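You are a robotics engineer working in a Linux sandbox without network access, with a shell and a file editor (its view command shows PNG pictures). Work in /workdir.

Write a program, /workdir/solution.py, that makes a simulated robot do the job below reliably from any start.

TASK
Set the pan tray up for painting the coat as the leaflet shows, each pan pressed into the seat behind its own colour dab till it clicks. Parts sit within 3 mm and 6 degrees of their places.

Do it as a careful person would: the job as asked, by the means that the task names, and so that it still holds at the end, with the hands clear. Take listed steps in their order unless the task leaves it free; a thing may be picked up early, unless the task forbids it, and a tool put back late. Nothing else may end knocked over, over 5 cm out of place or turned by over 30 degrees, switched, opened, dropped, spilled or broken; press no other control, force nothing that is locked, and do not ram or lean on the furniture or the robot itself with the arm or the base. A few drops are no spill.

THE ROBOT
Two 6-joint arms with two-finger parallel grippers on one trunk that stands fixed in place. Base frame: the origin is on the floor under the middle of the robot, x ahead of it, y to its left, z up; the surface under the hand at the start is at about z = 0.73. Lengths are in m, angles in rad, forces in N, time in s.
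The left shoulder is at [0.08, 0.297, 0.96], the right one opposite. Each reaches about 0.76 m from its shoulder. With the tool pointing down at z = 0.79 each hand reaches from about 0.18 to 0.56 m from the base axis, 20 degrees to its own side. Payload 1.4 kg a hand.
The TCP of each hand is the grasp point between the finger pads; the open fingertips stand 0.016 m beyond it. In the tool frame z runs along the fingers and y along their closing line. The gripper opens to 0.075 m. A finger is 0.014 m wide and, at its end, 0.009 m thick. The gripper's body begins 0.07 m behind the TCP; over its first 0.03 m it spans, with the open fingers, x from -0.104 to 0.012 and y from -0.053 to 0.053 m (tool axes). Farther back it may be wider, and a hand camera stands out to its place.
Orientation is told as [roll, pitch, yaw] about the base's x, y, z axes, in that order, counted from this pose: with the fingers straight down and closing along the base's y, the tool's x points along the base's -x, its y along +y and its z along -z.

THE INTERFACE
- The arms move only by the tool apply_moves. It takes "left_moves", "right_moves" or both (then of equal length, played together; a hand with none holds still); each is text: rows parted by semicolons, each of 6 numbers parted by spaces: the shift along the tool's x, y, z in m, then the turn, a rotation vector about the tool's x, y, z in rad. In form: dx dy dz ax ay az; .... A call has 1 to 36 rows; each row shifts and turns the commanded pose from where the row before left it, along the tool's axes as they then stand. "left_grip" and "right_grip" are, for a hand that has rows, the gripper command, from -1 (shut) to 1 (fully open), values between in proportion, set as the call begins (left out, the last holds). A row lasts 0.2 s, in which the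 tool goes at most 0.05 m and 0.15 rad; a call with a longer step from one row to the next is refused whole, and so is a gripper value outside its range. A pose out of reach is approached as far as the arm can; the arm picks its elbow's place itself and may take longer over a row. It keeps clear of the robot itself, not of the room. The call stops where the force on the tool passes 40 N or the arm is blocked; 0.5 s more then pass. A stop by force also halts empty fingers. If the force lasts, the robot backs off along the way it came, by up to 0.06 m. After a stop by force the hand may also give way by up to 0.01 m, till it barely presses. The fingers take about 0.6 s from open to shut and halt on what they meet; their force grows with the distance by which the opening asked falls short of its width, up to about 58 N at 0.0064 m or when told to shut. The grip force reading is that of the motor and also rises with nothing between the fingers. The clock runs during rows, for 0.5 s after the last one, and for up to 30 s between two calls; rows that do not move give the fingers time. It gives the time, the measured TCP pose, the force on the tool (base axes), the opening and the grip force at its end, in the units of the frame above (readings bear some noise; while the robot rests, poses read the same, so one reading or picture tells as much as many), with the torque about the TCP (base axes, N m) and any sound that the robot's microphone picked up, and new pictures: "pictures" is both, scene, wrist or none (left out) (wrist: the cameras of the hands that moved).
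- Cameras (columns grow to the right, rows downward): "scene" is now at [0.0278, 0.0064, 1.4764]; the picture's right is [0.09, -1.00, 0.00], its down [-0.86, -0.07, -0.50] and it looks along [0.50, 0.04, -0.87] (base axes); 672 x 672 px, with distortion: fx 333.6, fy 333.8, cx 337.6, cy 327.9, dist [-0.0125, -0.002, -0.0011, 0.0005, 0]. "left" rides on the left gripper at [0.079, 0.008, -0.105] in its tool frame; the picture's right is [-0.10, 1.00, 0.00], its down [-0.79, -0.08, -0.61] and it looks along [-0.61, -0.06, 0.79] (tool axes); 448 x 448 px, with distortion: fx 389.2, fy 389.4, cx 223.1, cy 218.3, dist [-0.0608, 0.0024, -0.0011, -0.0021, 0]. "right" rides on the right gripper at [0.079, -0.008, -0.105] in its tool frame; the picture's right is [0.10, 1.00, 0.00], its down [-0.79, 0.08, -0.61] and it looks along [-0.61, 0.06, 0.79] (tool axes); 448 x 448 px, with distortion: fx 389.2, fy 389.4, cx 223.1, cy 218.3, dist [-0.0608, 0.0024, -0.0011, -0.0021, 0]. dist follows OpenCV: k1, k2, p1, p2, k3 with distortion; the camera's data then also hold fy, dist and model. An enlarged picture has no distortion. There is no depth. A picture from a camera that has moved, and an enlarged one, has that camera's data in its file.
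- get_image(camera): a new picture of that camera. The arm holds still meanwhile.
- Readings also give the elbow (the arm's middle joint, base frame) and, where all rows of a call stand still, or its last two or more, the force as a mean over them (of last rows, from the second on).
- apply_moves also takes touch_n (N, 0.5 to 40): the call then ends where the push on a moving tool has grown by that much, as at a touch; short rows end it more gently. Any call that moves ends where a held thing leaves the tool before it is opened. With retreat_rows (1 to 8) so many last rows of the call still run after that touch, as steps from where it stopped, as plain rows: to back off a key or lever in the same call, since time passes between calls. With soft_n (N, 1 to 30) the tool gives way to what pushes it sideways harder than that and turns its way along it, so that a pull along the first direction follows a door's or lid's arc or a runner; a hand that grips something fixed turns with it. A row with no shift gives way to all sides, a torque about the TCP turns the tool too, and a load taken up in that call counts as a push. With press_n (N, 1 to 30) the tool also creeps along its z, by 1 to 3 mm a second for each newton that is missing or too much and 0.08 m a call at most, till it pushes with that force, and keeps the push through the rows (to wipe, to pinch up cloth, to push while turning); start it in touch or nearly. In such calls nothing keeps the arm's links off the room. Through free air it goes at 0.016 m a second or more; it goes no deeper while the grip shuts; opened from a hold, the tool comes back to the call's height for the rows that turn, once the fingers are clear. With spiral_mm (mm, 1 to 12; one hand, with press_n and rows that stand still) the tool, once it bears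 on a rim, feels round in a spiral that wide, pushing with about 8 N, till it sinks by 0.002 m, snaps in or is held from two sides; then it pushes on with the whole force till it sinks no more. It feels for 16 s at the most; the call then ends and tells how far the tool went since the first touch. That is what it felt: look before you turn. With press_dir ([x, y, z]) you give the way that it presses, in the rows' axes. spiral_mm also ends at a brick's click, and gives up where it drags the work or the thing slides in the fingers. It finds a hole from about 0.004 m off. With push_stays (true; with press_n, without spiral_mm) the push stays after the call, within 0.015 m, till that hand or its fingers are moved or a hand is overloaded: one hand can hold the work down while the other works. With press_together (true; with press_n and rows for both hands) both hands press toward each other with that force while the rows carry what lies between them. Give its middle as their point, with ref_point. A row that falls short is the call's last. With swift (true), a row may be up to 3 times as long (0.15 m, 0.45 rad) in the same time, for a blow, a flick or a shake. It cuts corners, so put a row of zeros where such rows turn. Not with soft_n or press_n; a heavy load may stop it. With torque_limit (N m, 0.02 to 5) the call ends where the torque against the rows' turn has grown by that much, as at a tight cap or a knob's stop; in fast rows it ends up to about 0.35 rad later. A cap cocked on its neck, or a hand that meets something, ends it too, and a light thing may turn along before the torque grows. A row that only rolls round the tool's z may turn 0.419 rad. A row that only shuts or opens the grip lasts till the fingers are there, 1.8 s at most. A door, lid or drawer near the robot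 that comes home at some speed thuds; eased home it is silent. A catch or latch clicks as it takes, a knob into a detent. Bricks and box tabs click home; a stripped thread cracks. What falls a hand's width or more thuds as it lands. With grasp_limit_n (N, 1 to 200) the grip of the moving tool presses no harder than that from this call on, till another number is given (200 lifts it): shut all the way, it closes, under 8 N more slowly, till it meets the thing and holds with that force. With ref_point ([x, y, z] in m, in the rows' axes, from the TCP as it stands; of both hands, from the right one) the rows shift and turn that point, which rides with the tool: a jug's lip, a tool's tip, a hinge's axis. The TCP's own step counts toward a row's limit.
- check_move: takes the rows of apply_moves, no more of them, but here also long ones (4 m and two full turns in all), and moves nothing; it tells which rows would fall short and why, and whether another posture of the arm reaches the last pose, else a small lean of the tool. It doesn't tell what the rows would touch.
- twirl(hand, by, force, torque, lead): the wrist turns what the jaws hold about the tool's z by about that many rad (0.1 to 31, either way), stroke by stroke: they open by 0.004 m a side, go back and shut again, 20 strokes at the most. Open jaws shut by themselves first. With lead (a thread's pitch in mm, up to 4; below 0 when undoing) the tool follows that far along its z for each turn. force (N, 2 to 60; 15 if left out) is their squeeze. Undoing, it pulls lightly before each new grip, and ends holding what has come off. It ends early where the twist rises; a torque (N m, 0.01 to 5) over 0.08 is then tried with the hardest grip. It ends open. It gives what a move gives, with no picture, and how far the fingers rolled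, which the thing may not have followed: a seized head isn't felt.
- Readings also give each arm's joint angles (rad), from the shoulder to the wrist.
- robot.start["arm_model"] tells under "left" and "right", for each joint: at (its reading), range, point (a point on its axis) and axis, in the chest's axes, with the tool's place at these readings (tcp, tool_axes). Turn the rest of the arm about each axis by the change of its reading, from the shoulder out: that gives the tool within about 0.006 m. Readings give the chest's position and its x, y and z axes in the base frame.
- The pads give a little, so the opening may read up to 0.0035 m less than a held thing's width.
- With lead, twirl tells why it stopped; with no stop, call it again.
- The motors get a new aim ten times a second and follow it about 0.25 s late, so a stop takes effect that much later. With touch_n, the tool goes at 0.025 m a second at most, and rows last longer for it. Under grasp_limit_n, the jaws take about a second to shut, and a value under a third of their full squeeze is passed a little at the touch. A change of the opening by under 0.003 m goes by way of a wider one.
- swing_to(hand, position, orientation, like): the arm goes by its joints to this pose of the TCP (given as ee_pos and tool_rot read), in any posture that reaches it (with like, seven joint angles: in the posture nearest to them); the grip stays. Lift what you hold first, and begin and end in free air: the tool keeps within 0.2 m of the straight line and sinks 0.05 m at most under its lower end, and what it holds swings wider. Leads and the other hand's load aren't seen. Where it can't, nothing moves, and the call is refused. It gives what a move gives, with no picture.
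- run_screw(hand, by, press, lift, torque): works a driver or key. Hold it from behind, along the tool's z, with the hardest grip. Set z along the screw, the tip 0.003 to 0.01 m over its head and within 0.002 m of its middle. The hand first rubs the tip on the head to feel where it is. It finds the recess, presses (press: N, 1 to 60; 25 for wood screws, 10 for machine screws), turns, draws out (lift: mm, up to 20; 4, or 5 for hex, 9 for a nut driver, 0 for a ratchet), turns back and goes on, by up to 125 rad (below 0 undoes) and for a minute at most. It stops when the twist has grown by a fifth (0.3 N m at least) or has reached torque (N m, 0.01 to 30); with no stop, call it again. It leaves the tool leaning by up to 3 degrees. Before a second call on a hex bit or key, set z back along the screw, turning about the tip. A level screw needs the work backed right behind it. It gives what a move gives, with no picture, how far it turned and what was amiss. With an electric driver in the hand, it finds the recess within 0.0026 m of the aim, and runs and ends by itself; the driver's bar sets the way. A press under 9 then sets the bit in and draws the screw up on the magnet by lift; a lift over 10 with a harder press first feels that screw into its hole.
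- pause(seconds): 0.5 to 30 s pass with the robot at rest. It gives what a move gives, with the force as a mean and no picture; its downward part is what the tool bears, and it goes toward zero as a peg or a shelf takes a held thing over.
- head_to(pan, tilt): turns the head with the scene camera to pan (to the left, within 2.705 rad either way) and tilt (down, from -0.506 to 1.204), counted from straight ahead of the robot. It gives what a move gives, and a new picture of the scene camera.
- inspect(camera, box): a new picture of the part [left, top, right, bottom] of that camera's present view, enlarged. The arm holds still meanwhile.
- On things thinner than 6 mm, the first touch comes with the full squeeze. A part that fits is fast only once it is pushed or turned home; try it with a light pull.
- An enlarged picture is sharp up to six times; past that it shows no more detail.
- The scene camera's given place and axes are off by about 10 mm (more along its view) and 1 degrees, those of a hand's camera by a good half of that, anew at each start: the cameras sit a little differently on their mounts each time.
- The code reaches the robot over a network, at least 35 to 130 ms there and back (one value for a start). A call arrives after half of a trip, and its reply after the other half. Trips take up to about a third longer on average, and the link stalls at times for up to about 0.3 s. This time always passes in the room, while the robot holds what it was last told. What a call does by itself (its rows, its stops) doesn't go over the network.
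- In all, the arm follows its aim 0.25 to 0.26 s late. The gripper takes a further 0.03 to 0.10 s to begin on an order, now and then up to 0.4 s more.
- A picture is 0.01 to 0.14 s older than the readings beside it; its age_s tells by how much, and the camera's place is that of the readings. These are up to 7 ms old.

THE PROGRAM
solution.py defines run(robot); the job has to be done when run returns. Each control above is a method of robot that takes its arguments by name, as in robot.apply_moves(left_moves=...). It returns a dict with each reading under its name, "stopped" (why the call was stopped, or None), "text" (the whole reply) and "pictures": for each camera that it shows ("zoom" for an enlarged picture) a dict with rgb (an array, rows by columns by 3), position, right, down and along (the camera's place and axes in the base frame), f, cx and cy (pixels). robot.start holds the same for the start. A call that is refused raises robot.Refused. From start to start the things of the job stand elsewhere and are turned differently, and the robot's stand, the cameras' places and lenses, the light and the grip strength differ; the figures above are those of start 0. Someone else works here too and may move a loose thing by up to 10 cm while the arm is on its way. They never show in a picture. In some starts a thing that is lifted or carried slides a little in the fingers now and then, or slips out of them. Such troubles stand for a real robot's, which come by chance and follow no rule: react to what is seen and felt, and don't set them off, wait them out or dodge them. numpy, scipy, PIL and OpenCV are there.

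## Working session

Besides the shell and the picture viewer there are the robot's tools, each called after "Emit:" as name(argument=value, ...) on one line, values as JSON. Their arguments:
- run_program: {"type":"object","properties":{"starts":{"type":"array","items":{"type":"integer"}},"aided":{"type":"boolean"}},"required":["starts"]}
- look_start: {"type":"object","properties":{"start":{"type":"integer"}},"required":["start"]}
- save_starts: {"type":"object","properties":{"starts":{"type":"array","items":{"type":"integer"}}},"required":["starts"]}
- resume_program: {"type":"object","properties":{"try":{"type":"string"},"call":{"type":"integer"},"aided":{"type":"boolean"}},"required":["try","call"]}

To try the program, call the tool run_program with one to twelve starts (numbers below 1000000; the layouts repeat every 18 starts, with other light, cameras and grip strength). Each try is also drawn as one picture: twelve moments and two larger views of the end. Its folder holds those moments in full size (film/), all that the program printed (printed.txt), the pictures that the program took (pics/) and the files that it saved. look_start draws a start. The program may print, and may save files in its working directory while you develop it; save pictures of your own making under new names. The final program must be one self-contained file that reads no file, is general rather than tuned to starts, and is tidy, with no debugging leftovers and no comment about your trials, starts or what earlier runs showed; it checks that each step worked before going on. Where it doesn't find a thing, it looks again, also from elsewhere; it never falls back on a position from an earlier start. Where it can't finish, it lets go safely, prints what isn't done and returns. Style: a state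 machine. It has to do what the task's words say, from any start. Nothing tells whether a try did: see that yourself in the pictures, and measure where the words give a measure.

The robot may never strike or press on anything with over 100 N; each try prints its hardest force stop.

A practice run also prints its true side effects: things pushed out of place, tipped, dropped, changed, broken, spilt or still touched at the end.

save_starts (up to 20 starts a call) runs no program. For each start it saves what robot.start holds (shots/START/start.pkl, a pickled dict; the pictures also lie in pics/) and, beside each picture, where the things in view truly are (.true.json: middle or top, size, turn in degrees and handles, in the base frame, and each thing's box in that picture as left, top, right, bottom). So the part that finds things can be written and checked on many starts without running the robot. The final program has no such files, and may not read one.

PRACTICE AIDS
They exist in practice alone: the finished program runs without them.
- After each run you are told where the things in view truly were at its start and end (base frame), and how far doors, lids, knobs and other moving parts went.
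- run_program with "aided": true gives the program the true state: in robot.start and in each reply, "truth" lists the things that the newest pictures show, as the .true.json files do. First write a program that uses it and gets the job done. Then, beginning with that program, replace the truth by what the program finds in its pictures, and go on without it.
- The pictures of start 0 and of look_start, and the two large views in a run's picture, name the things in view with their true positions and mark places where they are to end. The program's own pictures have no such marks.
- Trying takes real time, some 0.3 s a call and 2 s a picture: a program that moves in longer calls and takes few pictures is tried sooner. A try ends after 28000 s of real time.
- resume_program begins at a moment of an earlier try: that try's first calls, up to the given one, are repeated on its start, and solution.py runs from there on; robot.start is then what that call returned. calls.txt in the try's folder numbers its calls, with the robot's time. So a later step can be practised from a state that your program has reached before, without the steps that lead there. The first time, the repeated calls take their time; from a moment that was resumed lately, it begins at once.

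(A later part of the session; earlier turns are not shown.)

```bash
cd /workdir; cat src/p7*.py | head -420
```

```text
# ----------------------------------------------------------------------------- the state machine

# The head's pan and tilt, and the share of the tray's edges that must show from there.
HEAD_AIMS = [(0.0, 1.05, 0.86), (-0.15, 0.95, 0.8), (0.15, 1.15, 0.75), (0.0, 1.0, SURE)]
ZOOM_SPOTS = np.array([(0, 160, 0), (30, -290, 0)])         # on the mat
LOOKOUTS = [(-250, -1), (230, 1), (-20, 1), (-480, -1)]     # along the mat, and which arm looks from there
TRIES = 10                                  # mishaps with one part before it is given up
# The way along which a part that stands on the rim of its seat is slid: along the tool's x and y.
SWEEP = [(0, 0), (-1.5, 0), (1.5, 0), (0, 1), (0, -1), (-2, 0), (-4, 0), (-1, 0), (2, 0), (4, 0), (0, 0)]
ARM_ERROR = (10, 10, 6, 1.7, 1.7, 1.7)      # how far a hand may be from where it is thought to be
# How far a part may be from where it is thought to be in the tool frame.
JUST_GRASPED, CARRIED, SLID = (0.7, 0.7, 0.7, 1, 1, 1), (0.7, 0.1, 0.7, 0.15, 1, 0.15), (3, 0.3, 3, 0.3, 4, 0.3)
BRUSH_CARRIED, BRUSH_SLID = (0.3, 1.5, 0.1, 0.1, 0.3, 1.5), (0.3, 0.3, 3, 0.3, 4, 0.3)      # along and across it


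class Job:
    """Each state does one step, checks it, and gives the next state."""

    def __init__(self, robot):
        self.robot = robot
        self.arms = [Arm(name, robot.start, self.call) for name in ("left", "right")]
        self.world = self.part = self.leg = self.arm = None
        self.boxes = []                     # the parts of the scene camera's picture that are enlarged
        self.backdrops = []                 # those pictures at first, if every part was found in them
        self.mend = pose()                  # takes the scene camera's told pose to its true one
        self.fixes = None                   # what was known of the arm before it went for the part
        self.grip = None                    # the pose of the held part in the tool frame
        self.eased = False                  # whether the held part has been slid into its seat
        self.catches = 0                    # how many hold a pan, by the sounds
        self.mishaps = 0                    # since the last part went home
        self.surveyed = False               # whether the table was looked over since a part was last moved

    def run(self):
        state = self.start
        while state:
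            try:
                state = state()
            except Trouble as trouble:
                print(f"{self.part.name if self.part else 'Looking'}: {trouble}")
                self.mishaps += 1
                state = self.recover if self.world and self.mishaps < 3 * TRIES else self.finish

    def call(self, control, **arguments):
        """Uses a control of the robot, and listens: a pan snaps into its catch, and pops out of it."""
        try:
            reply = getattr(self.robot, control)(**arguments)
        except self.robot.Refused as refusal:
            raise Trouble(f"{control} was refused: {refusal}") from None
        for sound in re.findall("snap|pop", str(reply.get("heard"))) if self.world else []:
            self.catches += 1 if sound == "snap" else -1
            if sound == "pop":
                for part in self.world.parts:
                    part.fast = False
            elif self.part and self.part.shape is PAN:
                self.part.clicked = self.part.fast = True
        return reply

    # States.

    def start(self):
        """Swings the arms out of the way, and finds the tray, the leaflet and the colour dabs."""
        for arm in self.arms:
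            arm.follow([arm.rest])
        for pan, down, least in HEAD_AIMS:
            scene = View(self.call("head_to", pan=pan, tilt=down)["pictures"]["scene"])
            rough = find_tray(scene)
            self.boxes = [scene.box_round(spot, 135) for spot in apply(rough, ZOOM_SPOTS)]
            seen, support = refine_tray(self.zooms(rough), rough)
            if support < least:
                continue
            self.boxes = [scene.box_round(spot, 135) for spot in apply(seen, ZOOM_SPOTS)]
            tray = pose((*seen[:2, 3], MAT_TOP), Z * gap(pose(), seen)[5])
            self.mend = tray @ inv(seen)
            views = self.zooms(tray)
            self.world = World(tray, find_leaflet(views, tray), read_dabs(views[0], tray))
            self.world.search(views)
            self.backdrops = views if all(part.T is not None for part in self.world.parts) else []
            return self.choose
        return self.finish

    def survey(self):
        """Looks over the table again with the arms out of the way."""
        world = self.world
        self.park()
        views = self.zooms(world.mat)
        world.follow_tray(views)
        for part in world.parts:
            if part.T is not None and not part.clicked:
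                world.track(views, part)
        if self.part is None or self.part.tries < TRIES / 2:
            for view, earlier in zip(views, self.backdrops):
                view.erase_unchanged(earlier)
        world.search(views)
        self.surveyed = True
        return self.choose

    def seek(self):
        """Looks for a missing part with the hands' cameras."""
        world = self.world
        for along, side in LOOKOUTS:
            self.arm = next(arm for arm in self.arms if arm.side == side)
            self.park(but=self.arm)
            x, y, _ = world.mat[:3, 3]
            self.travel(pose((max(x - 170, 280), y + along, MAT_TOP + 170), DOWN), OPEN)
            view = self.arm.see()
            self.take_bearing(view)
            take_light(view, world.mat)
            view.hide(self.things(but=world.parts))
            world.search([view])
            if self.part.T is not None:
                break
        return self.choose

    def choose(self):
        """Takes the leaflet's next step, and plans how to carry its part. A loose pan comes first."""
        self.part = self.leg = None
        if not all(arm.fixes for arm in self.arms):
            return self.calibrate
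        due = self.doubted()[::-1] + [part for part in self.world.parts if not part.home]
        part = self.part = next((part for part in due if part.tries < TRIES), None)
        if part is None or part.shape is BRUSH and not self.world.rest.home:
            return self.finish if self.surveyed else self.survey
        if part.T is None:
            part.tries += 1
            return self.seek if self.surveyed and part.tries % 2 else self.survey
        if part.post:
            return self.revisit
        self.leg = plan_leg(self.world, self.arms, part)
        if self.leg is None:
            part.tries += 2
            raise Trouble("no hand can get hold of it")
        self.arm, self.fixes = self.leg.arm, self.leg.arm.fixes
        self.park(but=self.arm)
        return self.approach

    def calibrate(self):
        """Measures an arm's camera mount against its fingers, and the arm against the tray."""
        arm = self.arm = next(arm for arm in self.arms[::-1] if not arm.fixes)
        self.park(but=arm)
        base = SHOULDER * (1, arm.side, 0)
        x, y, _ = self.world.tray[:3, 3] - base
        for nearer, aside in ((0, 0), (25, 4), (10, -5)):
            swing = pose(base, Z * (np.degrees(np.arctan2(y, x)) + aside * arm.side))
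            self.travel(swing @ pose((min(np.hypot(x, y) - 50, 445) - nearer, 0, MAT_TOP + 90), DOWN), OPEN)
            view = arm.see()
            mount = find_mount(view, arm.mount, arm.width)
            if mount is None:
                continue
            arm.mount, view.camera = mount, arm.tool @ mount
            if any(self.take_bearing(view, doubt=doubt) for doubt in (1, 1.6, 2.2)):
                return self.choose
        raise Trouble(f"the {arm.name} hand's camera does not make out the fingers and the tray")

    def approach(self):
        """Brings the hand over the part and finds the part there. If it lies otherwise, the plan is void."""
        part, leg = self.part, self.leg
        self.travel(raised(leg.start @ leg.entry, 38), leg.opening)
        if not self.spot(reach=1):
            part.failed.append((self.arm, leg.start @ leg.entry))
            part.tries += 1
            return self.survey
        off = gap(leg.start, likest(part.shape, part.T, leg.start))
        otherwise = norm(off[:3]) > 4 or norm(off[3:]) > 6
        if otherwise and part.tries % 2 == 0 or self.arm.leeway(leg.start @ leg.entry) < 0:
            part.tries += 1
            return self.choose
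        return self.grasp

    def grasp(self):
        """Lowers the fingers round the part and shuts them."""
        arm, part, leg = self.arm, self.part, self.leg
        aim = likest(part.shape, part.T, leg.start) @ leg.entry
        tips = apply(aim, np.array([(7, 0, 16), (-7, 0, 16)]))[:, 2].min()
        up = Z - aim[:3, 1] * aim[2, 1]     # along the pads
        arm.attain(pose(up / up[2] * (apply(part.T, part.bulk)[:, 2].max() + 6 - tips)) @ aim, 2, 4)
        if not self.spot(reach=0.3):
            raise Trouble("it is not where it was")
        leg.start = likest(part.shape, part.T, leg.start)
        if abs(leg.entry[2, 1]) > 0.1:      # the upper finger must get over the wall first
            arm.attain(raised(leg.start @ leg.entry, 9), 2, 3)
        arm.attain(leg.start @ leg.entry, min(1.5, leg.play / 3), 0.9)
        miss = gap(inv(leg.entry), inv(arm.tool) @ leg.start)
        arm.grip(0)
        self.surveyed = False
        if abs(arm.width - leg.width + 1.5) > 4:
            raise Trouble("the fingers did not close on it")
        self.grip, part.T, self.eased = moved(inv(leg.hold), miss * (1, 0, 1, 0, 1, 0)), None, False
        return self.carry

    def carry(self):
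        """Lifts the part, sees how it sits in the fingers, and takes it to over its next place."""
        arm, leg = self.arm, self.leg
        arm.lift(18)
        self.feel(arm.see(), JUST_GRASPED)
        self.travel(self.seating())
        return self.line_up if leg.last else self.set_down

    def line_up(self):
        """Steers the part to just over its seat, by pictures that show both."""
        arm, part = self.arm, self.part
        for attempt in range(8):
            off = (self.off_seat() - np.r_[Z * (part.depth + 5), 0, 0, 0]) / (1 if attempt < 5 else 1.7)
            if norm(off[:2]) < 2.5 and abs(off[2]) < 4.5 and norm(off[3:]) < 2.5:
                return self.press
            if not arm.steer(raised(self.seating(), part.depth + 5), 1.2, 3):
                arm.lift(6)
        raise Trouble("it does not line up with its seat")

    def press(self):
        """Lowers the part into its seat. A pan is pressed till it clicks; the others only drop in."""
        arm, part = self.arm, self.part
        arm.sink(self.seating(), 18 if part.shape is PAN else 14, 12)
        off = np.zeros(6) if part.fast or self.eased else self.off_seat()
        sunk = off[2] < 0.8 and norm(off[:2]) < 2.2 if part.shape is PAN else off[2] < 2.8
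        arm.relax(9 if part.fast else 4)
        if not (sunk or part.fast):
            return self.ease_in
        return self.centre if part.shape is BRUSH else self.release

    def ease_in(self):
        """Slides the part lightly over the rim that it stands on, by pictures, till it drops into its seat."""
        arm, part = self.arm, self.part
        heights, rims = [self.off_seat()[2]], [arm.tool[2, 3]]
        sight = (arm.tool @ self.grip - arm.tool @ arm.mount)[:3, 3]
        for spot in SWEEP:
            for _ in range(8):
                height, rim = np.median(heights), np.median(rims)
                # The camera tells a part's distance poorly, but the rim's height is known.
                bias = sight[:2] / sight[2] * np.clip(height - part.depth, -4, 4)
                by = gap(arm.tool, self.seating())
                way = by[:2] + bias + arm.tool[:2, :2] @ spot
                if norm(way) < 0.5 or arm.lead[:2] @ way > 12 * norm(way):
                    break
                step = way * np.clip(0.7, 1.2 / norm(way), 2.5 / norm(way))
                arm.nudge(np.r_[step, np.clip(-5 - arm.lead[2], -2, 2), 0.5 * by[3:]])
                heights.append(self.off_seat()[2])
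                rims.append(arm.tool[2, 3])
                if part.fast or rims[-1] < rim - min(height, part.depth) / 2:
                    self.eased = True
                    arm.nudge(-0.7 * arm.lead * (1, 1, 0, 0, 0, 0))
                    return self.press
        raise Trouble("it does not go into its seat")

    def centre(self):
        """Slides a brush along in its notches, by pictures, till its middle is at its place."""
        along = self.leg.end[:3, 0]
        for _ in range(6):
            off = self.off_seat()[:3] @ along
            if abs(off) < 0.8:
                break
            self.arm.nudge(np.r_[-along * np.clip(off, -1.5, 1.5), 0, 0, 0])
        return self.release

    def set_down(self):
        """Stands the part on the mat."""
        arm, part, leg = self.arm, self.part, self.leg
        self.feel(arm.see())
        aim = leg.end @ inv(self.grip)
        arm.follow([raised(aim, 10)], 10)
        arm.sink(aim, 12, 10)
        arm.relax(4)
        part.relays += 1
        part.clicked = part.fast = False
        return self.release

    def release(self):
        """Opens the fingers as far as there is room, and draws them up clear of the part."""
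        arm, part, leg = self.arm, self.part, self.leg
        obstacles = self.world.obstacles()
        tool = leg.end @ inv(self.grip)
        room = [clearance(obstacles, raised(tool, 2)[None], hand_cloud(leg.width + 2 * play), 2)[0] for play in PLAYS]
        part.T, self.grip = leg.end, None
        arm.grip(leg.width + 2 * max(play for play, left in zip(PLAYS, room) if left >= min(room[0], 1.5)))
        self.withdraw()
        return self.check if leg.last else self.survey

    def revisit(self):
        """Goes back for a close look at a part that may have left its seat."""
        self.arm, tool = self.part.post
        self.park(but=self.arm)
        self.travel(tool, OPEN)
        return self.check

    def check(self):
        """Sees whether the part sits in its seat."""
        arm, part = self.arm, self.part
        view = arm.see()
        known = self.take_bearing(view)
        T, support = self.find(view, 2)
        seen, part.post = known and support > SURE, (arm, arm.tool)
        part.crooked = norm(part.off_goal(T)[3:])
        part.home = part.clicked and part not in self.doubted() if part.shape is PAN else seen and part.sits(T)
        if part.home:
            part.T, self.mishaps = part.goal, 0
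        elif part.shape is PAN and (part.sits(T, 2) if seen else part.clicked):
            return self.secure
        else:
            print(f"{part.name}: it does not sit in its seat")
            part.T, part.post, part.clicked = T if support > SURE else None, None, False
            part.tries += 1
        return self.choose

    def secure(self):
        """Presses on a pan in its seat with the shut fingertips. If it was loose, it clicks."""
        arm, part = self.arm, self.part
        aim = plan_push(self.world, arm, part)
        self.travel(raised(aim, 20), PUSH_OPENING)
        if not self.take_bearing(arm.see()):
            raise Trouble("the hand's camera does not make out the tray")
        arm.attain(raised(aim, 6), 2, 3)
        arm.sink(aim, 22, 14)
        part.home = part.fast = part.clicked = part.fast or part.clicked and part.crooked < 3
        part.tries += 1
        if self.catches < sum(pan.clicked for pan in self.world.parts) and not self.doubted():
            part = max((pan for pan in self.world.parts if pan.clicked), key=lambda pan: pan.crooked)
            part.home = part.fast = part.clicked = False
        if not part.clicked:
            print(f"{part.name}: it does not click, and is to be set in anew")
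            part.post = None
        arm.relax(4)
        self.withdraw()
        return self.choose

    def recover(self):
        """Frees the hand after a mishap: what it still holds is stood on the mat."""
        arm, part, leg = self.arm, self.part, self.leg
        if part:
            part.tries += 1
        if self.holding():
            if part.fast:
                return self.release
            part.failed.append((arm, leg.end @ leg.hold))
            arm.lift(18)
            self.leg = plan_put_down(self.world, part, leg, self.grip)
            self.travel(self.leg.end @ inv(self.grip))
            return self.set_down
        if leg and self.grip is None:
            part.failed.append((arm, leg.start @ leg.entry))
            arm.fixes = self.fixes
        self.grip = None
        if arm:
            self.let_go()
        return self.survey

    def finish(self):
        """Clears the hands away and tells what is left undone."""
        if self.world is None:
            print("Not done: the tray was not found.")
            return None
        try:
            if self.arm:
                self.let_go()
            self.park()
        except Trouble as trouble:
            print(f"Not done: the arms are not parked; {trouble}")
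        for part in self.world.parts:
            if not part.home:
                print(f"Not done: {part.name} is not in its place.")
        if self.catches < sum(part.clicked for part in self.world.parts):
            print("Not done: a pan has popped out of its catch.")
        return None

    # Helpers.

    def holding(self):
        return self.grip is not None and self.arm.width > max(self.leg.width - 5, 1)

    def doubted(self):
        """If a catch has let go: the pans that have clicked, but not since."""
        clicked = [part for part in self.world.parts if part.clicked]
        return [part for part in clicked if not part.fast and self.catches < len(clicked)]

    def zooms(self, mat):
        """Enlarged pictures of the scene camera that together show the table."""
        views = []
        for box in self.boxes:
            view = View(self.call("inspect", camera="scene", box=box)["pictures"]["zoom"])
            view.camera = self.mend @ view.told
            take_light(view, mat)
            views.append(view)
        return views

    def park(self, but=None):
        for arm in self.arms:
            if arm is not but and norm(arm.tool[:3, 3] - arm.rest[:3, 3]) > 40:
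                arm.follow(arm.route(arm.rest, self.world.obstacles(), hand_cloud(arm.width), 18))

    def travel(self, goal, opening=None):
        """Takes the hand, and what it holds, to a pose or as near over it as is safe."""
        arm = self.arm
        if self.grip is None:
            cloud, margin = np.r_[hand_cloud(arm.width), hand_cloud(opening)], 18
        else:
            cloud, margin = np.r_[hand_cloud(arm.width), np.insert(apply(self.grip, self.part.bulk), 3, 0, axis=1)], 12
        arm.follow(arm.route(goal, self.world.obstacles(), cloud, margin), opening=opening)

    def seating(self):
        """The tool's pose that puts the part, as it now sits in the fingers, in its next place."""
        tool = (self.leg.end @ inv(self.grip))[None]
        room = clearance(self.world.obstacles(), tool, hand_cloud(self.leg.width + 2), 1)[0]
        if self.arm.leeway(tool)[0] < -2 or room < -1.5:
            raise Trouble("it sits badly in the fingers")
        return tool[0]

    def off_seat(self):
        """The shift and turn from its seat to the held part, by a picture that shows both."""
        view = self.arm.see()
        self.feel(view)
        if not self.take_bearing(view) and not self.take_bearing(view, doubt=1.6):
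            raise Trouble("the hand's camera does not make out the tray")
        return gap(self.leg.end, self.arm.tool @ self.grip)

    def withdraw(self):
        """Draws the hand straight up from between the parts."""
        arm = self.arm
        clear = arm.tool[2, 3] + 26
        for _ in range(3):
            if arm.tool[2, 3] < clear:
```

```bash
cd /workdir; cat src/p7*.py | tail -n +420; cat src/p6*.py
```

```text
            if arm.tool[2, 3] < clear:
                arm.lift(clear + 5 - arm.tool[2, 3])

    def let_go(self):
        """Opens shut fingers, after lowering what they hold till it stands, and draws a low hand up."""
        arm = self.arm
        if self.grip is not None:
            arm.sink(arm.tool, 12, 10)
        arm.relax(4)
        if arm.opening == 0 and arm.width > 1:
            arm.grip(arm.width + 7)
        if arm.tool[2, 3] < MAT_TOP + 70:
            self.withdraw()

    def things(self, but):
        """The hand and the parts, as (pose, shape), save for some parts."""
        arm = self.arm
        found = [(arm.tool, hand_shape(arm.width + 3))]
        found += [(part.T, part.shape) for part in self.world.parts if part.T is not None and part not in but]
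        if self.grip is not None and self.part not in but:
            found.append((arm.tool @ self.grip, self.part.shape))
        return found

    def take_bearing(self, view, stands=False, doubt=1):
        """Learns where the hand truly is from the tray, or the brush stands, if the picture shows them well."""
        arm, world = self.arm, self.world
        seated = [part for part in world.parts if part.home]
        tray = TRAY.holding([(part.seat, part.shape) for part in seated])
        shape, known, least = (STANDS, world.mat, 0.6) if stands else (tray, world.tray, max(arm.clarity - 0.2, 0.58))
        view.hide(self.things(but=seated))
        T, support, _ = locate(view, shape, known, doubt * np.array(ARM_ERROR))
        if support > least:
            arm.learn(known @ inv(T) @ arm.tool)
            arm.clarity += 0 if stands else (support - arm.clarity) / 4
            view.camera = arm.tool @ arm.mount
        return support > least

    def find(self, view, reach):
        """The part's pose and its support, in a picture whose camera's place is well known."""
        part = self.part
        view.hide(self.things(but=[part]))
        seated = norm(part.off_goal(part.T)[:3]) < 12
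        if part.shape is BRUSH:
            T = likest(BRUSH, pose((*part.T[:2, 3], part.goal[2, 3]), part.T[:3, :3]), part.T) if seated else part.T
            return locate(view, BRUSH, T, (reach, reach, 0.1, 0.1, 0.1, 2))[:2]
        return locate(view, part.look.sunk(part.depth) if seated else part.look, part.T, (reach, reach, 4, 5, 5, 5))[:2]

    def spot(self, reach):
        """Whether the part is under the hand. With no better landmark near, it tells where the hand truly is."""
        arm, part, world = self.arm, self.part, self.world
        view, place = arm.see(), part.T[:2, 3]
        on_stands = part.shape is BRUSH and part.T[2, 3] > MAT_TOP + 10
        if self.take_bearing(view) if world.on_tray(part.T) else on_stands and self.take_bearing(view, stands=True):
            part.T, support = self.find(view, 5 * reach)
        else:
            view.hide(self.things(but=[part]))
            lean = 7 if world.uneven(part, part.T) else 1.5
            for doubt in (reach, 1.8 * reach):
                seen, support, _ = locate(view, part.look, part.T, doubt * np.array((10, 10, 6, lean, lean, 6)))
                if support > SURE:
                    break
            if norm(seen[:2, 3] - place) > 12:
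                if not part.tries:
                    return False
                take_light(view, world.mat)
                support *= world.misfit(view, part, seen) < 3 and norm(gap(seen, part.T)[:3]) < 40
            if support > SURE:
                part.T = world.laid(part, pose((*place, 0), seen[:3, :3]))
                arm.learn(part.T @ inv(seen) @ arm.tool)
        if support <= SURE:
            part.T = None
            part.sought.append(place)
        return support > SURE

    def feel(self, view, spread=CARRIED):
        """Measures how the held part sits in the fingers, and so follows it if it slides."""
        arm, part = self.arm, self.part
        if not self.holding():
            raise Trouble("it has slipped from the fingers")
        view.hide(self.things(but=[part]))
        held, look, wider, axes = arm.tool @ self.grip, part.look, SLID, arm.tool[:3, :3]
        if part.shape is BRUSH:
            spread, wider, axes = BRUSH_CARRIED, BRUSH_SLID, levelled(BRUSH, held)[:3, :3]
        elif norm((off := part.off_goal(held))[:2]) < 3:
            look = look.sunk(min(part.depth + off[2], part.depth))
        seen, support, _ = fit([view], look, held, spread, frame=axes)
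        if support < 0.8:
            slid, better, _ = locate(view, look, held, wider, axes)
            seen = slid if better > support + 0.13 else seen
        self.grip = inv(arm.tool) @ seen


def run(robot):
    Job(robot).run()


# ---------------------------------------------------------------------------------- planning

PLAYS = (1.8, 2.8, 4, 6)                    # how far each finger may open to let go
PICK_PLAYS = np.array((7, 3.5, 2.2))        # and to get round a part
SEAT_WEIGHT, MAT_WEIGHT = 2.5, 0.5          # how much an awkward hand counts there
RELAY_COST = 4.0
PUSH_OPENING = 4.0
STRAINED = 9.0                              # a pick that costs more calls for the finer holds
# The part of a shape that the pads may bear on, and the axes along which they close, with a cost.
PINCHES = {PAN: (PAN.half, [(Y, 0), (X, 0.5)]), REST: (REST.half, [(Y, 0), (X, 1.5)]),
           DIPPER: ((4, 19, 15), [(Y, 0)]), DISH: ((4, 26, 9), [(Y, 0)]), BRUSH: ((40, 5, 3), [(Y, 0)])}
# A wall's distance from the middle, its width between flat pads, and how the tool may lean along it.
WALLS = {DIPPER: (17.5, 3.5, (-15, 0, 15)), REST: (0, 8, range(-50, 51, 10))}
# The tool's pose on a part and the width between the pads: once shut, and as the fingers go round it.
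HOLD = np.dtype([("pose", float, (4, 4)), ("width", float), ("entry", float, (4, 4)), ("gape", float),
                 ("cost", float), ("skew", float), ("start", float, (4, 4)), ("play", float)])


@functools.cache
def holds_of(shape, fine):
    """The ways to pinch a shape. A scant pinch costs more; skew is how far it lies beside the middle."""
    face, axes = PINCHES[shape]
    pad = np.array([(x, 0, z) for x in np.arange(-6.5, 7) for z in np.arange(-7.5, 16)])
    grid = ((range(0, 360, 5), range(-8, 9, 4), range(-16, 10, 2)) if fine
            else (range(0, 360, 10), [0], np.arange(-6, 10, 1.25)))
    found = []
    for (axis, extra), angle, aside, depth in itertools.product(axes, *grid):
        H = spin(Z, 90 * axis[0]) @ spin(Y, angle) @ pose((aside, 0, depth - 16))
        touched = apply(H, pad)
        touched = touched[(abs(touched) <= face).all(1)]
        if len(touched) > 25:
            middle, width = touched.mean(0), 2 * shape.half @ axis
            cost = extra + 2 * np.log(250 / len(touched)) + norm(middle[:2]) / 8
            # The thin brush rest may be met at a slant: it swivels as the pads close.
            for slant in (0, 13, -13, 26, -26) if fine and shape is REST and axis is Y and H[2, 2] < 0 else [0]:
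                entry = pose(middle, Z * slant) @ pose(-middle) @ H
                found.append((H, width, entry, width + 0.8 * abs(slant), cost + abs(slant) / 4, norm(middle[:2]), pose(), 0))
    return np.array(found + (tipping_holds(shape) if fine and shape in WALLS else []), HOLD)


def tipping_holds(shape):
    """Pinches on top of a wall that is met at a tilt, for a longer reach: the part tips as the pads close."""
    out, width, leans = WALLS[shape]
    found = []
    for yaw, lean, tip, depth in itertools.product((0, 180), leans, range(15, 56, 5), (15, 12, 9)):
        middle = np.array([0, out, shape.half[2] - depth / 2])
        H = pose(middle, Z * yaw) @ spin(Y, 180 + lean) @ pose((0, 0, depth / 2 - 16))
        entry = pose(middle, -X * tip) @ pose(-middle) @ H
        found.append((H, width, entry, width + depth * tip // 60, 45 / depth + tip / 6, out, pose(), 0))
    return found


class Leg:
    """One carry of a part: with this arm and hold, from one pose of the part to another."""

    def __init__(self, cost, arm, pick, end, last):
        self.cost, self.arm, self.pick, self.end, self.last = cost, arm, pick, end, last
        self.hold, self.width, self.entry, self.start, self.play = pick[["pose", "width", "entry", "start", "play"]][0]
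        self.opening = min(pick["gape"][0] + 2 * self.play, OPEN)


def efforts(arm, part, holds, T, obstacles, play, entering=False):
    """For each hold of a part at a pose: its cost, and the look-alike pose that suits it best."""
    poses, widths = (holds["entry"], holds["gape"]) if entering else (holds["pose"], holds["width"])
    alike = T @ np.array(part.shape.same)
    tools = alike[:, None] @ poses
    room = arm.leeway(tools).clip(-1)
    lean, eye = 180 - tilt(tools), tools[..., 2, :3] @ CAMERA
    cost = 10 * np.exp(-room / 6) + (lean / 25) ** 2 + ((90 - eye).clip(0) / 40) ** 2
    for tool in (tool for failed_arm, tool in part.failed if failed_arm is arm):
        near = norm(tools[..., :3, 3] - tool[:3, 3], axis=-1) < 25
        cost += 3 * near * (np.sum(tools[..., :3, :3] * tool[:3, :3], axis=(-2, -1)) > 2.95)
    cost[(room < 0) | (lean > 62) | (cost > cost.min(0) + 4)] = np.inf
    for width in np.unique(widths):
        live = np.isfinite(cost) & (widths == width)
        if live.any():
            clear = clearance(obstacles, tools[live], hand_cloud(width + 2 * play), 7).clip(0)
            cost[live] += np.where(clear > 0.8, 4 * np.exp(-clear / 1.5), np.inf)
    return cost.min(0), alike[cost.argmin(0)]


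def cheapest(holds, count):
    return holds[np.argsort(holds["cost"])[:count]]


def picks(arm, part, obstacles, fine):
    """The holds with the cost of taking a part up by them, its look-alike pose and each finger's play."""
    holds = holds_of(part.shape, fine).copy()
    costs, starts = map(np.array, zip(*(efforts(arm, part, holds, part.T, obstacles, play, True) for play in PICK_PLAYS)))
    costs += 14 / PICK_PLAYS[:, None] - 2
    choice = costs.argmin(0), np.arange(len(holds))
    holds["cost"] += costs[choice]
    holds["start"], holds["play"] = starts[choice], PICK_PLAYS[choice[0]]
    return cheapest(holds, 400)


def carrying(arm, part, holds, T, obstacles, last):
    """The cheapest carry to a pose by one of these holds."""
    cost, ends = efforts(arm, part, holds, T, obstacles, PLAYS[0] if last else PICK_PLAYS[0])
    totals = holds["cost"] + (SEAT_WEIGHT * cost + (holds["skew"] / 5) ** 2 if last else MAT_WEIGHT * cost)
    k = totals.argmin()
    return Leg(totals[k], arm, holds[[k]], ends[k], last)


def landings(world, part, obstacles, stance):
    """Poses of a part at roomy places on the mat, handy for both arms."""
    spots = np.array([world.mat @ pose((x, y, 0)) for x in range(-150, 136, 15) for y in range(-320, 321, 20)])
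    standing = [(T, np.add(half, Z * 40), is_round) for T, half, is_round in obstacles[2:]]
    room = clearance(standing, spots, np.array([[0, 0, 0, part.shape.half.max()]]), 30)
    merit = room - 0.06 * norm(spots[:, :2, 3] - (380, 0), axis=1)
    chosen = []
    for k in np.argsort(-merit):
        if room[k] > 6 and len(chosen) < 7 and all(norm(spots[k] - other) > 60 for other in chosen):
            chosen.append(spots[k])
    height = -apply(stance, part.bulk)[:, 2].min()
    yaws = range(0, 360 if stance[2, 2] < 0.5 or part.shape is BRUSH else 1 if part.shape.round else 180, 30)
    return [spot @ pose(Z * height, Z * yaw) @ stance for spot in chosen for yaw in yaws]


def plan_leg(world, arms, part):
    """The best next carry: home if one hold serves well for that, else to a spot on the mat."""
    obstacles = world.obstacles(but=part)
    for fine in (False, True):
        taking = {arm: picks(arm, part, obstacles, fine) for arm in arms}
        easiest = min(holds["cost"][0] for holds in taking.values())
        if easiest < STRAINED:
            break
    legs = [carrying(arm, part, holds, part.goal, obstacles, True) for arm, holds in taking.items()]
    seating = {arm: holds_of(part.shape, False).copy() for arm in arms}
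    for arm, holds in seating.items():
        holds["cost"] += SEAT_WEIGHT * efforts(arm, part, holds, part.goal, obstacles, PLAYS[0])[0]
    detour = RELAY_COST + 2 * part.relays
    if min(leg.cost for leg in legs) > easiest + detour + min(holds["cost"].min() for holds in seating.values()):
        for T in landings(world, part, obstacles, pose()):
            onward = min(((holds := cheapest(seating[arm], 100))["cost"]
                          + efforts(arm, part, holds, T, obstacles, PICK_PLAYS[0])[0]).min() for arm in arms)
            for arm, holds in taking.items():
                legs.append(carrying(arm, part, holds, T, obstacles, False))
                legs[-1].cost += detour + onward
    if tilt(part.T) > 135 and part.shape is not BRUSH:      # upside down: first onto its side
        legs = [carrying(arm, part, holds, T, obstacles, False) for arm, holds in taking.items()
                for T in landings(world, part, obstacles, part.shape.stances[1])]
    return best_of(legs)


def plan_put_down(world, part, leg, grip):
    """A carry that frees the hand of what it holds: to the mat, or else back to where it was."""
    obstacles, hold = world.obstacles(but=part), leg.pick.copy()
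    hold["pose"] = inv(grip)
    legs = [carrying(leg.arm, part, hold, T, obstacles, False) for T in landings(world, part, obstacles, pose())]
    return best_of(legs) or Leg(0, leg.arm, hold, leg.start, False)


def plan_push(world, arm, part):
    """A tool pose with the lowest spot of the shut fingertips on the middle of a seated pan."""
    pushes = np.zeros(22, HOLD)
    pushes["pose"] = [pose(Z * PAN.half[2], Z * yaw) @ spin(Y, 180 + lean) @ pose((7 * np.sign(lean), 0, -16))
                      for yaw in (0, 90) for lean in range(-50, 51, 10)]
    pushes["width"] = PUSH_OPENING
    leg = best_of([carrying(arm, part, pushes, part.goal, world.obstacles(but=part), True)])
    if leg is None:
        raise Trouble("the fingertips cannot get at it")
    return leg.end @ leg.hold


def best_of(legs):
    return min((leg for leg in legs if np.isfinite(leg.cost)), key=lambda leg: leg.cost, default=None)
```

```bash
cd /workdir; cat src/p4*.py
```

```text
# ------------------------------------------------------------------------------- the work place

TIPS = np.array([pose()] + [pose(turn=axis * angle) for axis in circle((0, 0, 0), 1, 12) for angle in range(4, 33, 4)])


class Part:
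    """A loose thing: how it looks, where it lies (T, None while unknown) and where it belongs."""

    def __init__(self, name, shape, tone, seat, depth):
        self.name, self.shape, self.tone = name, shape, np.array(tone)
        self.look = BLANK_PAN if shape is PAN and unlike(self.tone, np.array(WHITE)) < 1.5 else shape
        self.seat = seat                    # its place in the tray's frame
        self.goal = None                    # and in the world
        self.depth = depth                  # how far it sinks past the rim of its seat
        self.bulk = shape.bulk() * ((1, 0, 1) if shape is BRUSH else 1)
        self.T = None
        self.home = False
        self.clicked = self.fast = False    # a pan: whether it has clicked in, and no catch has let go since
        self.crooked = 0                    # how far it looked turned from its goal
        self.tries = self.relays = 0
        self.failed = []                    # (arm, tool pose) of the holds that did not work
        self.sought = []                    # the places where a hand's camera did not find it
        self.post = None                    # (arm, tool pose) from which it was seen in its seat

    def off_goal(self, T):
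        """The least shift and turn that take a pose of the part to its goal."""
        return gap(T, likest(self.shape, self.goal, T))

    def sits(self, T, leeway=1):
        """Whether a pose of the part is that in its seat, as near as a camera tells."""
        off = self.off_goal(T) / leeway
        return norm(off[:2]) < 1.8 and abs(off[2]) < 2.8 and norm(off[3:]) < 3.8


def likest(shape, T, other):
    """Among the poses that look the same as T, the one turned least from another."""
    if shape.round or shape is BRUSH:
        turn = (inv(T) @ other)[:3, :3]
        a, b = (0, 1) if shape.round else (1, 2)
        return T @ spin(shape.axis, np.degrees(np.arctan2(turn[b, a] - turn[a, b], turn[a, a] + turn[b, b])))
    return max((T @ same for same in shape.same), key=lambda S: np.sum(S[:3, :3] * other[:3, :3]))


def levelled(shape, T):
    """The nearest pose in which a shape lies flat."""
    if shape is BRUSH:
        return pose(T[:3, 3], Z * np.degrees(np.arctan2(T[1, 0], T[0, 0])))
    up = T[2, :3]
    if shape.round:
        flat = Z * np.sign(up[2]) if abs(up[2]) > 0.7 else up * (1, 1, 0)
    else:
        flat = np.where(abs(up) == abs(up).max(), up, 0)
    turn = Rotation.align_vectors([Z], [T[:3, :3] @ flat / norm(flat)])[0]
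    return pose(T[:3, 3], turn.as_matrix() @ T[:3, :3])


def attitudes(shape, tumbled):
    """The turns in which a search tries a shape."""
    if shape is BRUSH:
        return [] if tumbled else [spin(Z, yaw) for yaw in range(2, 362, 4)]
    if shape.round and not tumbled:
        return [pose()] + [spin(Z, yaw) @ spin(X, 20) for yaw in range(0, 360, 45)]
    return [spin(Z, yaw) @ stance for stance in (shape.stances[1:] if tumbled else shape.stances[:1])
            for yaw in range(0, 360 if abs(stance[2, 2]) < 0.5 else 1 if shape.round else 180, 15)]


class World:
    """The tray, the leaflet and the parts, as the cameras have found them."""

    def __init__(self, tray, leaflet, dabs):
        self.mat, self.tray, self.leaflet = tray, None, leaflet

        def part(name, shape, tone, place, floor, depth, yaw=0):
            return Part(name, shape, tone, pose((*place, floor + shape.half[2]), Z * yaw), depth)

        self.parts = [part(f"pan {k % 5 + 1} of the {('back', 'front')[k // 5]} row", PAN, dab, seat, PLATE, 3.5)
                      for k, (seat, dab) in enumerate(zip(SEATS, dabs))]
        self.parts += [part(f"{name} dipper", DIPPER, STEEL, ring, PLATE, 4.7)
                       for name, ring in zip(("back", "front"), RINGS)]
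        self.rest = part("brush rest", REST, BLACK, SLOT, PLATE, 5.6)
        self.parts += [part("mixing dish", DISH, TEAL, RINGS[2], PLATE, 4.7), self.rest]
        self.parts += [part(f"{name} brush", BRUSH, tone, (SLOT[0] + side * NOTCH, BRUSH_MIDDLE),
                            PLATE + NOTCH_FLOOR, 5, 90)
                       for name, tone, side in (("blue", BLUE, 1), ("yellow", YELLOW, -1))]
        self.put_tray(tray)

    def put_tray(self, tray):
        """Notes where the tray is, with the seats and what sits in them."""
        self.tray = tray
        for part in self.parts:
            part.goal = tray @ part.seat
            if part.home:
                part.T = part.goal

    def floor(self, points):
        """The height of the table, the mat or the tray under some points."""
        heights = np.full(len(points), -MAT_THICKNESS)
        for frame, blocks in ((self.mat, ON_MAT), (self.tray, ON_TRAY)):
            x, y, _ = apply(inv(frame), points).T
            for middle_x, middle_y, half_x, half_y, top in blocks:
                heights[(abs(x - middle_x) <= half_x) & (abs(y - middle_y) <= half_y) & (heights < top)] = top
        return MAT_TOP + heights

    def obstacles(self, but=None):
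        """All that a hand must keep clear of, as (pose, half size, whether round); table and mat come first."""
        found = [(frame @ pose((x, y, top - 50)), (half_x, half_y, 50), False)
                 for frame, blocks in ((self.mat, ON_MAT + POSTS), (self.tray, ON_TRAY))
                 for x, y, half_x, half_y, top in blocks]
        found += [(part.T, part.shape.half, part.shape.round)
                  for part in self.parts if part is not but and part.T is not None]
        found += [(self.leaflet @ pose((30, 0, 150)), (35, 215, 160), False),
                  (self.leaflet @ spin(Y, -LEAFLET_SLANT) @ pose((100, 0, 75)), (35, 215, 75), False),  # its stand
                  (self.mat @ pose((430, 740, 200)), (300, 300, 600), False),       # the shelf
                  (pose((0, 0, 825)), (ROBOT_FRONT, 430, 17), False)]
        return found + [(pose((60, y, 930)), (62, 62, 90), True) for y in (-300, 300)]

    def misfit(self, view, part, T):
        """How little the colour seen at a pose is that of the part."""
        spots = apply(T, part.shape.skin)
        spots = spots[view.shows(spots)]
        if len(spots) < 3:
            return 1.0
        tone, eye = view.tones(view.colour(spots)), view.camera[:3, 3] - T[:3, 3]
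        if part.shape is PAN and eye @ T[:3, 2] < 0.13 * norm(eye):         # its paint does not show
            return 0.7 + unlike(tone, np.array(WHITE) - (0.3, 0, 0, 0)) / 2
        return unlike(tone, part.tone)

    def rise(self, part, T, footprint=1.0):
        """How far a pose, or each of a stack, must go up for the part to just touch what is under it."""
        under, points = apply(T, footprint * part.bulk), apply(T, part.bulk)
        return (self.floor(under.reshape(-1, 3)).reshape(under.shape[:-1]) - points[..., 2]).max(-1)

    def uneven(self, part, T):
        """Whether a part at this pose lies on or near a step, where it may be tipped."""
        return np.ptp(self.floor(apply(T, 1.2 * part.bulk))) > 0

    def on_tray(self, T):
        return (abs((inv(self.tray) @ T)[:2, 3]) < TRAY.half[:2] + 10).all()

    def laid(self, part, T):
        """A pose put down on what is under it, and levelled unless it is plainly tipped."""
        flat = levelled(part.shape, T)
        T = flat if part.shape is BRUSH or norm(gap(T, flat)[3:]) < 6 else T
        return raised(T, self.rise(part, T, 0.85))

    def settle(self, view, part, T, thorough):
        """Fits a pose near T in which the part lies level or tipped over an edge: (pose, support)."""
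        results = []
        for tipping in (False, True):
            S, sight = T, T[:3, 3] - view.camera[:3, 3]
            for reaches in ((4, 3, 2), (2, 1.5)):
                S = levelled(part.shape, S)
                if tipping:
                    tips = pose(S[:3, 3]) @ TIPS @ pose(turn=S[:3, :3])
                    S = tips[self.rise(part, tips).argmin()]
                footprint = 1 if tipping or part.shape is BRUSH else 0.2
                for _ in range(3):
                    S = pose(0.8 * sight * self.rise(part, S, footprint) / sight[2]) @ S
                lean = 3 if tipping else 0.3
                spread = (4, 4, 0.7, lean, lean, 8)
                S, support, _ = fit([view], part.shape, S, spread, reaches=reaches)
            if thorough:
                S, support, _ = locate(view, part.shape, S, spread)
            results.append((S, support - 0.03 * max(self.rise(part, S, 0.75) - 2, 0)))
            if part.shape is BRUSH or support < 0.3 or not self.uneven(part, S):
                break
        return max(results, key=lambda result: result[1])

    def sightings(self, view, parts, tumbled):
        """Places in a picture where one of these parts, all of one shape, may lie."""
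        shape = parts[0].shape
        tones = [part.tone for part in parts] + ([np.array(WHITE)] if tumbled and shape is PAN else [])
        seen = view.tones(halved(view.smooth))
        tint = np.max([np.exp(-unlike(seen, tone) ** 2 / 2) for tone in tones], axis=0).astype(np.float32) * view.open
        tinted = cv2.erode(tint, np.ones((2, 2))) > 0.5
        turns = [raised(turn, -apply(turn, parts[0].bulk)[:, 2].min()) for turn in attitudes(shape, tumbled)]
        rough = []
        for x, y in itertools.product(range(-150, 400, 150), range(-680, 400, 150)):
            tile = self.mat @ pose((x, y, 0))
            pixels = view.project(apply(tile, corners((-70, -70, 0), (70, 70, 20))))
            (left, top), (right, bottom) = np.clip([pixels.min(0), pixels.max(0)], 0, view.size).astype(int) // 2
            if tinted[top:bottom, left:right].any():
                for turn in turns:
                    rough += slide(view, shape, tile @ turn, 90, 0, tint, 1 + len(parts) // 2)
        chosen = []
        for _, T in sorted(rough, key=lambda pair: -pair[0]):
            close = sum(norm(T[:3, 3] - other[:3, 3]) < 14 for other in chosen)
            if close < 3 and self.on_table(view, T):
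                chosen.append(T)
                if len(chosen) == 3 * len(parts) + 8:
                    break

        def rated(T, thorough):
            T, support = self.settle(view, parts[0], T, thorough)
            merit = slide(view, shape, T, 0, 0, tint)[0][0]
            unlikely = 0.1 * round(tilt(T) / 90)
            return (0.6 * support + 0.7 * merit) * min(1, view.share(shape, T) + 0.2) - unlikely, view, T

        found = [rated(slide(view, shape, T, 6, 0, tint)[0][1], False) for T in chosen]
        best = []
        for quality, _, T in sorted(found, key=lambda item: -item[0]):
            new = all(norm(gap(likest(shape, T, other), other)) > 10 for other in best)
            if new and quality > 0.45 and min(self.misfit(view, part, T) for part in parts) < 3:
                best.append(T)
        return found + [rated(T, True) for T in best[:len(parts) + 2]]

    def on_table(self, view, T):
        """Whether a pose is on the table, and what shows there is not a drawing on the leaflet."""
        x, y, _ = (inv(self.mat) @ T)[:3, 3]
        place, eye = (inv(self.leaflet) @ np.array([T, view.camera]))[:, :3, 3]
        return -230 < x < 480 and y < 440 and not hidden(place[None], eye, [SHEET], 8)[0]

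    def follow_tray(self, views):
        """Finds the tray again, in case that it has been shifted."""
        tries = [self.tray] + [T for yaw in range(-20, 21, 4) for _, T in slide(views[0], TRAY, self.tray @ spin(Z, yaw), 120, 0)]
        T, support, _ = max((fit(views, TRAY, T, (5, 5, 0.01, 0.01, 0.01, 3)) for T in tries), key=lambda result: result[1])
        if support > 0.5 and norm(gap(self.tray, T)) > 1.5:
            self.put_tray(pose((*T[:2, 3], MAT_TOP), Z * gap(pose(), T)[5]))

    def search(self, views):
        """Looks all over the pictures for the parts whose place is not known."""
        known = [(part.shape, part.T) for part in self.parts if part.T is not None]
        for view, thing in itertools.product(views, [(TRAY, self.tray), (MAT, self.mat), (STANDS, self.mat)] + known):
            view.erase(*thing)
        pans, dippers, others = self.parts[:10], self.parts[10:12], self.parts[12:]
        for group in [pans] + [[part] for part in others] + [dippers]:
            missing = [part for part in group if part.T is None]
            ways = (False, True) if any(part.tries for part in missing) else (False,) if missing else ()
            found = [item for view in views for tumbled in ways for item in self.sightings(view, missing, tumbled)]
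            for enough in (0.72, 0.52):
                self.assign(views, [part for part in missing if part.T is None], found, enough)

    def track(self, views, part):
        """Checks that a part is still at its last place. One that was in its seat is only doubted."""
        views = [view for view in views if view.shows(apply(part.T, part.bulk)).all()]
        for view in views:
            view.hide([(other.T, other.shape) for other in self.parts if other is not part and other.T is not None])
            look = part.look.sunk(part.depth) if part.home else part.look
            T, support, _ = locate(view, look, part.T, (4, 4, 0.3, 1, 1, 3), enough=0.7)
            there = support > SURE and self.misfit(view, part, T) < 2.3
            view.hide([])
            if there and part.home:
                part.home = norm(part.off_goal(T)[:2]) < 2.5
            elif there:
                part.T = T
            if there:
                return
        if views:
            part.T, part.home = part.T if part.post else None, False

    def assign(self, views, parts, found, enough):
        """Gives each part the sighting that suits it best."""
        taken = [part.T for part in self.parts if part.T is not None]
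        distinct = []
        for quality, view, T in sorted(found, key=lambda item: -item[0]):
            suits = [quality - 0.03 * self.misfit(view, part, T) ** 2
                     - 0.1 * sum(norm(T[:2, 3] - place) < 15 for place in part.sought) for part in parts]
            if max(suits, default=0) > enough and all(norm(T[:3, 3] - other[:3, 3]) > 15 for other in taken):
                taken.append(T)
                distinct.append((suits, T))
        worth = np.array([suits for suits, _ in distinct]).reshape(len(distinct), len(parts)) - enough
        for row, column in zip(*linear_sum_assignment(np.maximum(worth, 0), maximize=True)):
            if worth[row, column] > 0:
                parts[column].T = distinct[row][1]
                for view in views:
                    view.erase(parts[column].shape, parts[column].T)


def find_tray(view):
    """The tray's rough pose from a picture of the whole table."""
    rough = [pair for x in (350, 500) for y in (-100, 50, 200) for yaw in (-8, -4, 0, 4, 8)
             for pair in slide(view, TRAY_ON_MAT, pose((x, y, MAT_TOP), Z * yaw), 100, 0)]
    fits = [fit([view], TRAY_ON_MAT, T, (20, 20, 15, 1.5, 1.5, 4))
            for _, T in sorted(rough, key=lambda pair: -pair[0])[:5]]
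    return max(fits, key=lambda result: result[1])[0]


def refine_tray(views, rough):
    """The tray's pose and its support, from enlarged pictures."""
    sight = rough[:3, 3] - views[0].camera[:3, 3]
    places = [rough[:3, 3] + sight * (MAT_TOP + height - rough[2, 3]) / sight[2] for height in range(-40, 41, 10)]
    starts = [pair for place in places for yaw in range(-8, 9, 2)
              for pair in slide(views[0], TRAY, pose(place, Z * yaw), 110, 0)]
    near = [locate(views[0], TRAY, T, (3, 3, 8, 1.2, 1.2, 1), enough=0.92)[0]
            for _, T in sorted(starts, key=lambda pair: -pair[0])[:5]]
    return max((fit(views, TRAY, T, (20, 20, 15, 1.5, 1.5, 2))[:2] for T in near), key=lambda result: result[1])


def take_light(view, tray):
    """Notes the mat's colour in a picture."""
    spots = apply(tray, np.array([(x, y, 0) for x in range(-165, 160, 15) for y in range(-340, 341, 20)
                                  if abs(x) > 110 or abs(y) > 145]))
    spots = spots[view.shows(spots)]
    if len(spots) > 10:
        view.grey = view.colour(spots)


def find_mount(view, mount, opening):
    """The camera's pose in the tool frame, from the fingers in its picture, or None."""
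    hand, tool = hand_shape(opening), view.camera @ inv(mount)
    starts = [T for depth in range(-24, 25, 3) for _, T in slide(view, hand, pose(depth * view.camera[:3, 2]) @ tool, 24)]
    T, support, _ = max((fit([view], hand, T, (5, 5, 5, 0.6, 0.6, 0.6), tool, (8, 6, 4, 3, 2, 1.5)) for T in starts),
                        key=lambda result: result[1])
    return inv(T) @ view.camera if support > 0.8 else None


def find_leaflet(views, tray):
    """The leaflet's pose. The lines printed on it look like the foot of one that stands farther back."""
    rough = [pair for view in views for yaw in np.arange(-14, 15, 1.0)
             for pair in slide(view, LEAFLET, tray @ pose((220, 0, -MAT_THICKNESS), Z * yaw)
                               @ spin(Y, LEAFLET_SLANT), 90, 0, count=2)]
    starts = [T for _, T in sorted(rough, key=lambda pair: -pair[0]) if (inv(tray) @ T)[0, 3] > 175][:12]
    fits = [fit(views, LEAFLET, T, (10, 10, 0.3, 0.3, 2, 3)) for T in starts]
    return max(fits, key=lambda result: result[1] - 0.002 * max((inv(tray) @ result[0])[0, 3], 220))[0]


def read_dabs(view, tray):
    patch = np.array([(x - DAB_BEFORE_SEAT, y, PLATE) for x in (-1, 0, 1) for y in (-3, 0, 3, 6)])
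    return [view.tones(view.colour(apply(tray, patch + (*seat, 0)))) for seat in SEATS]
```

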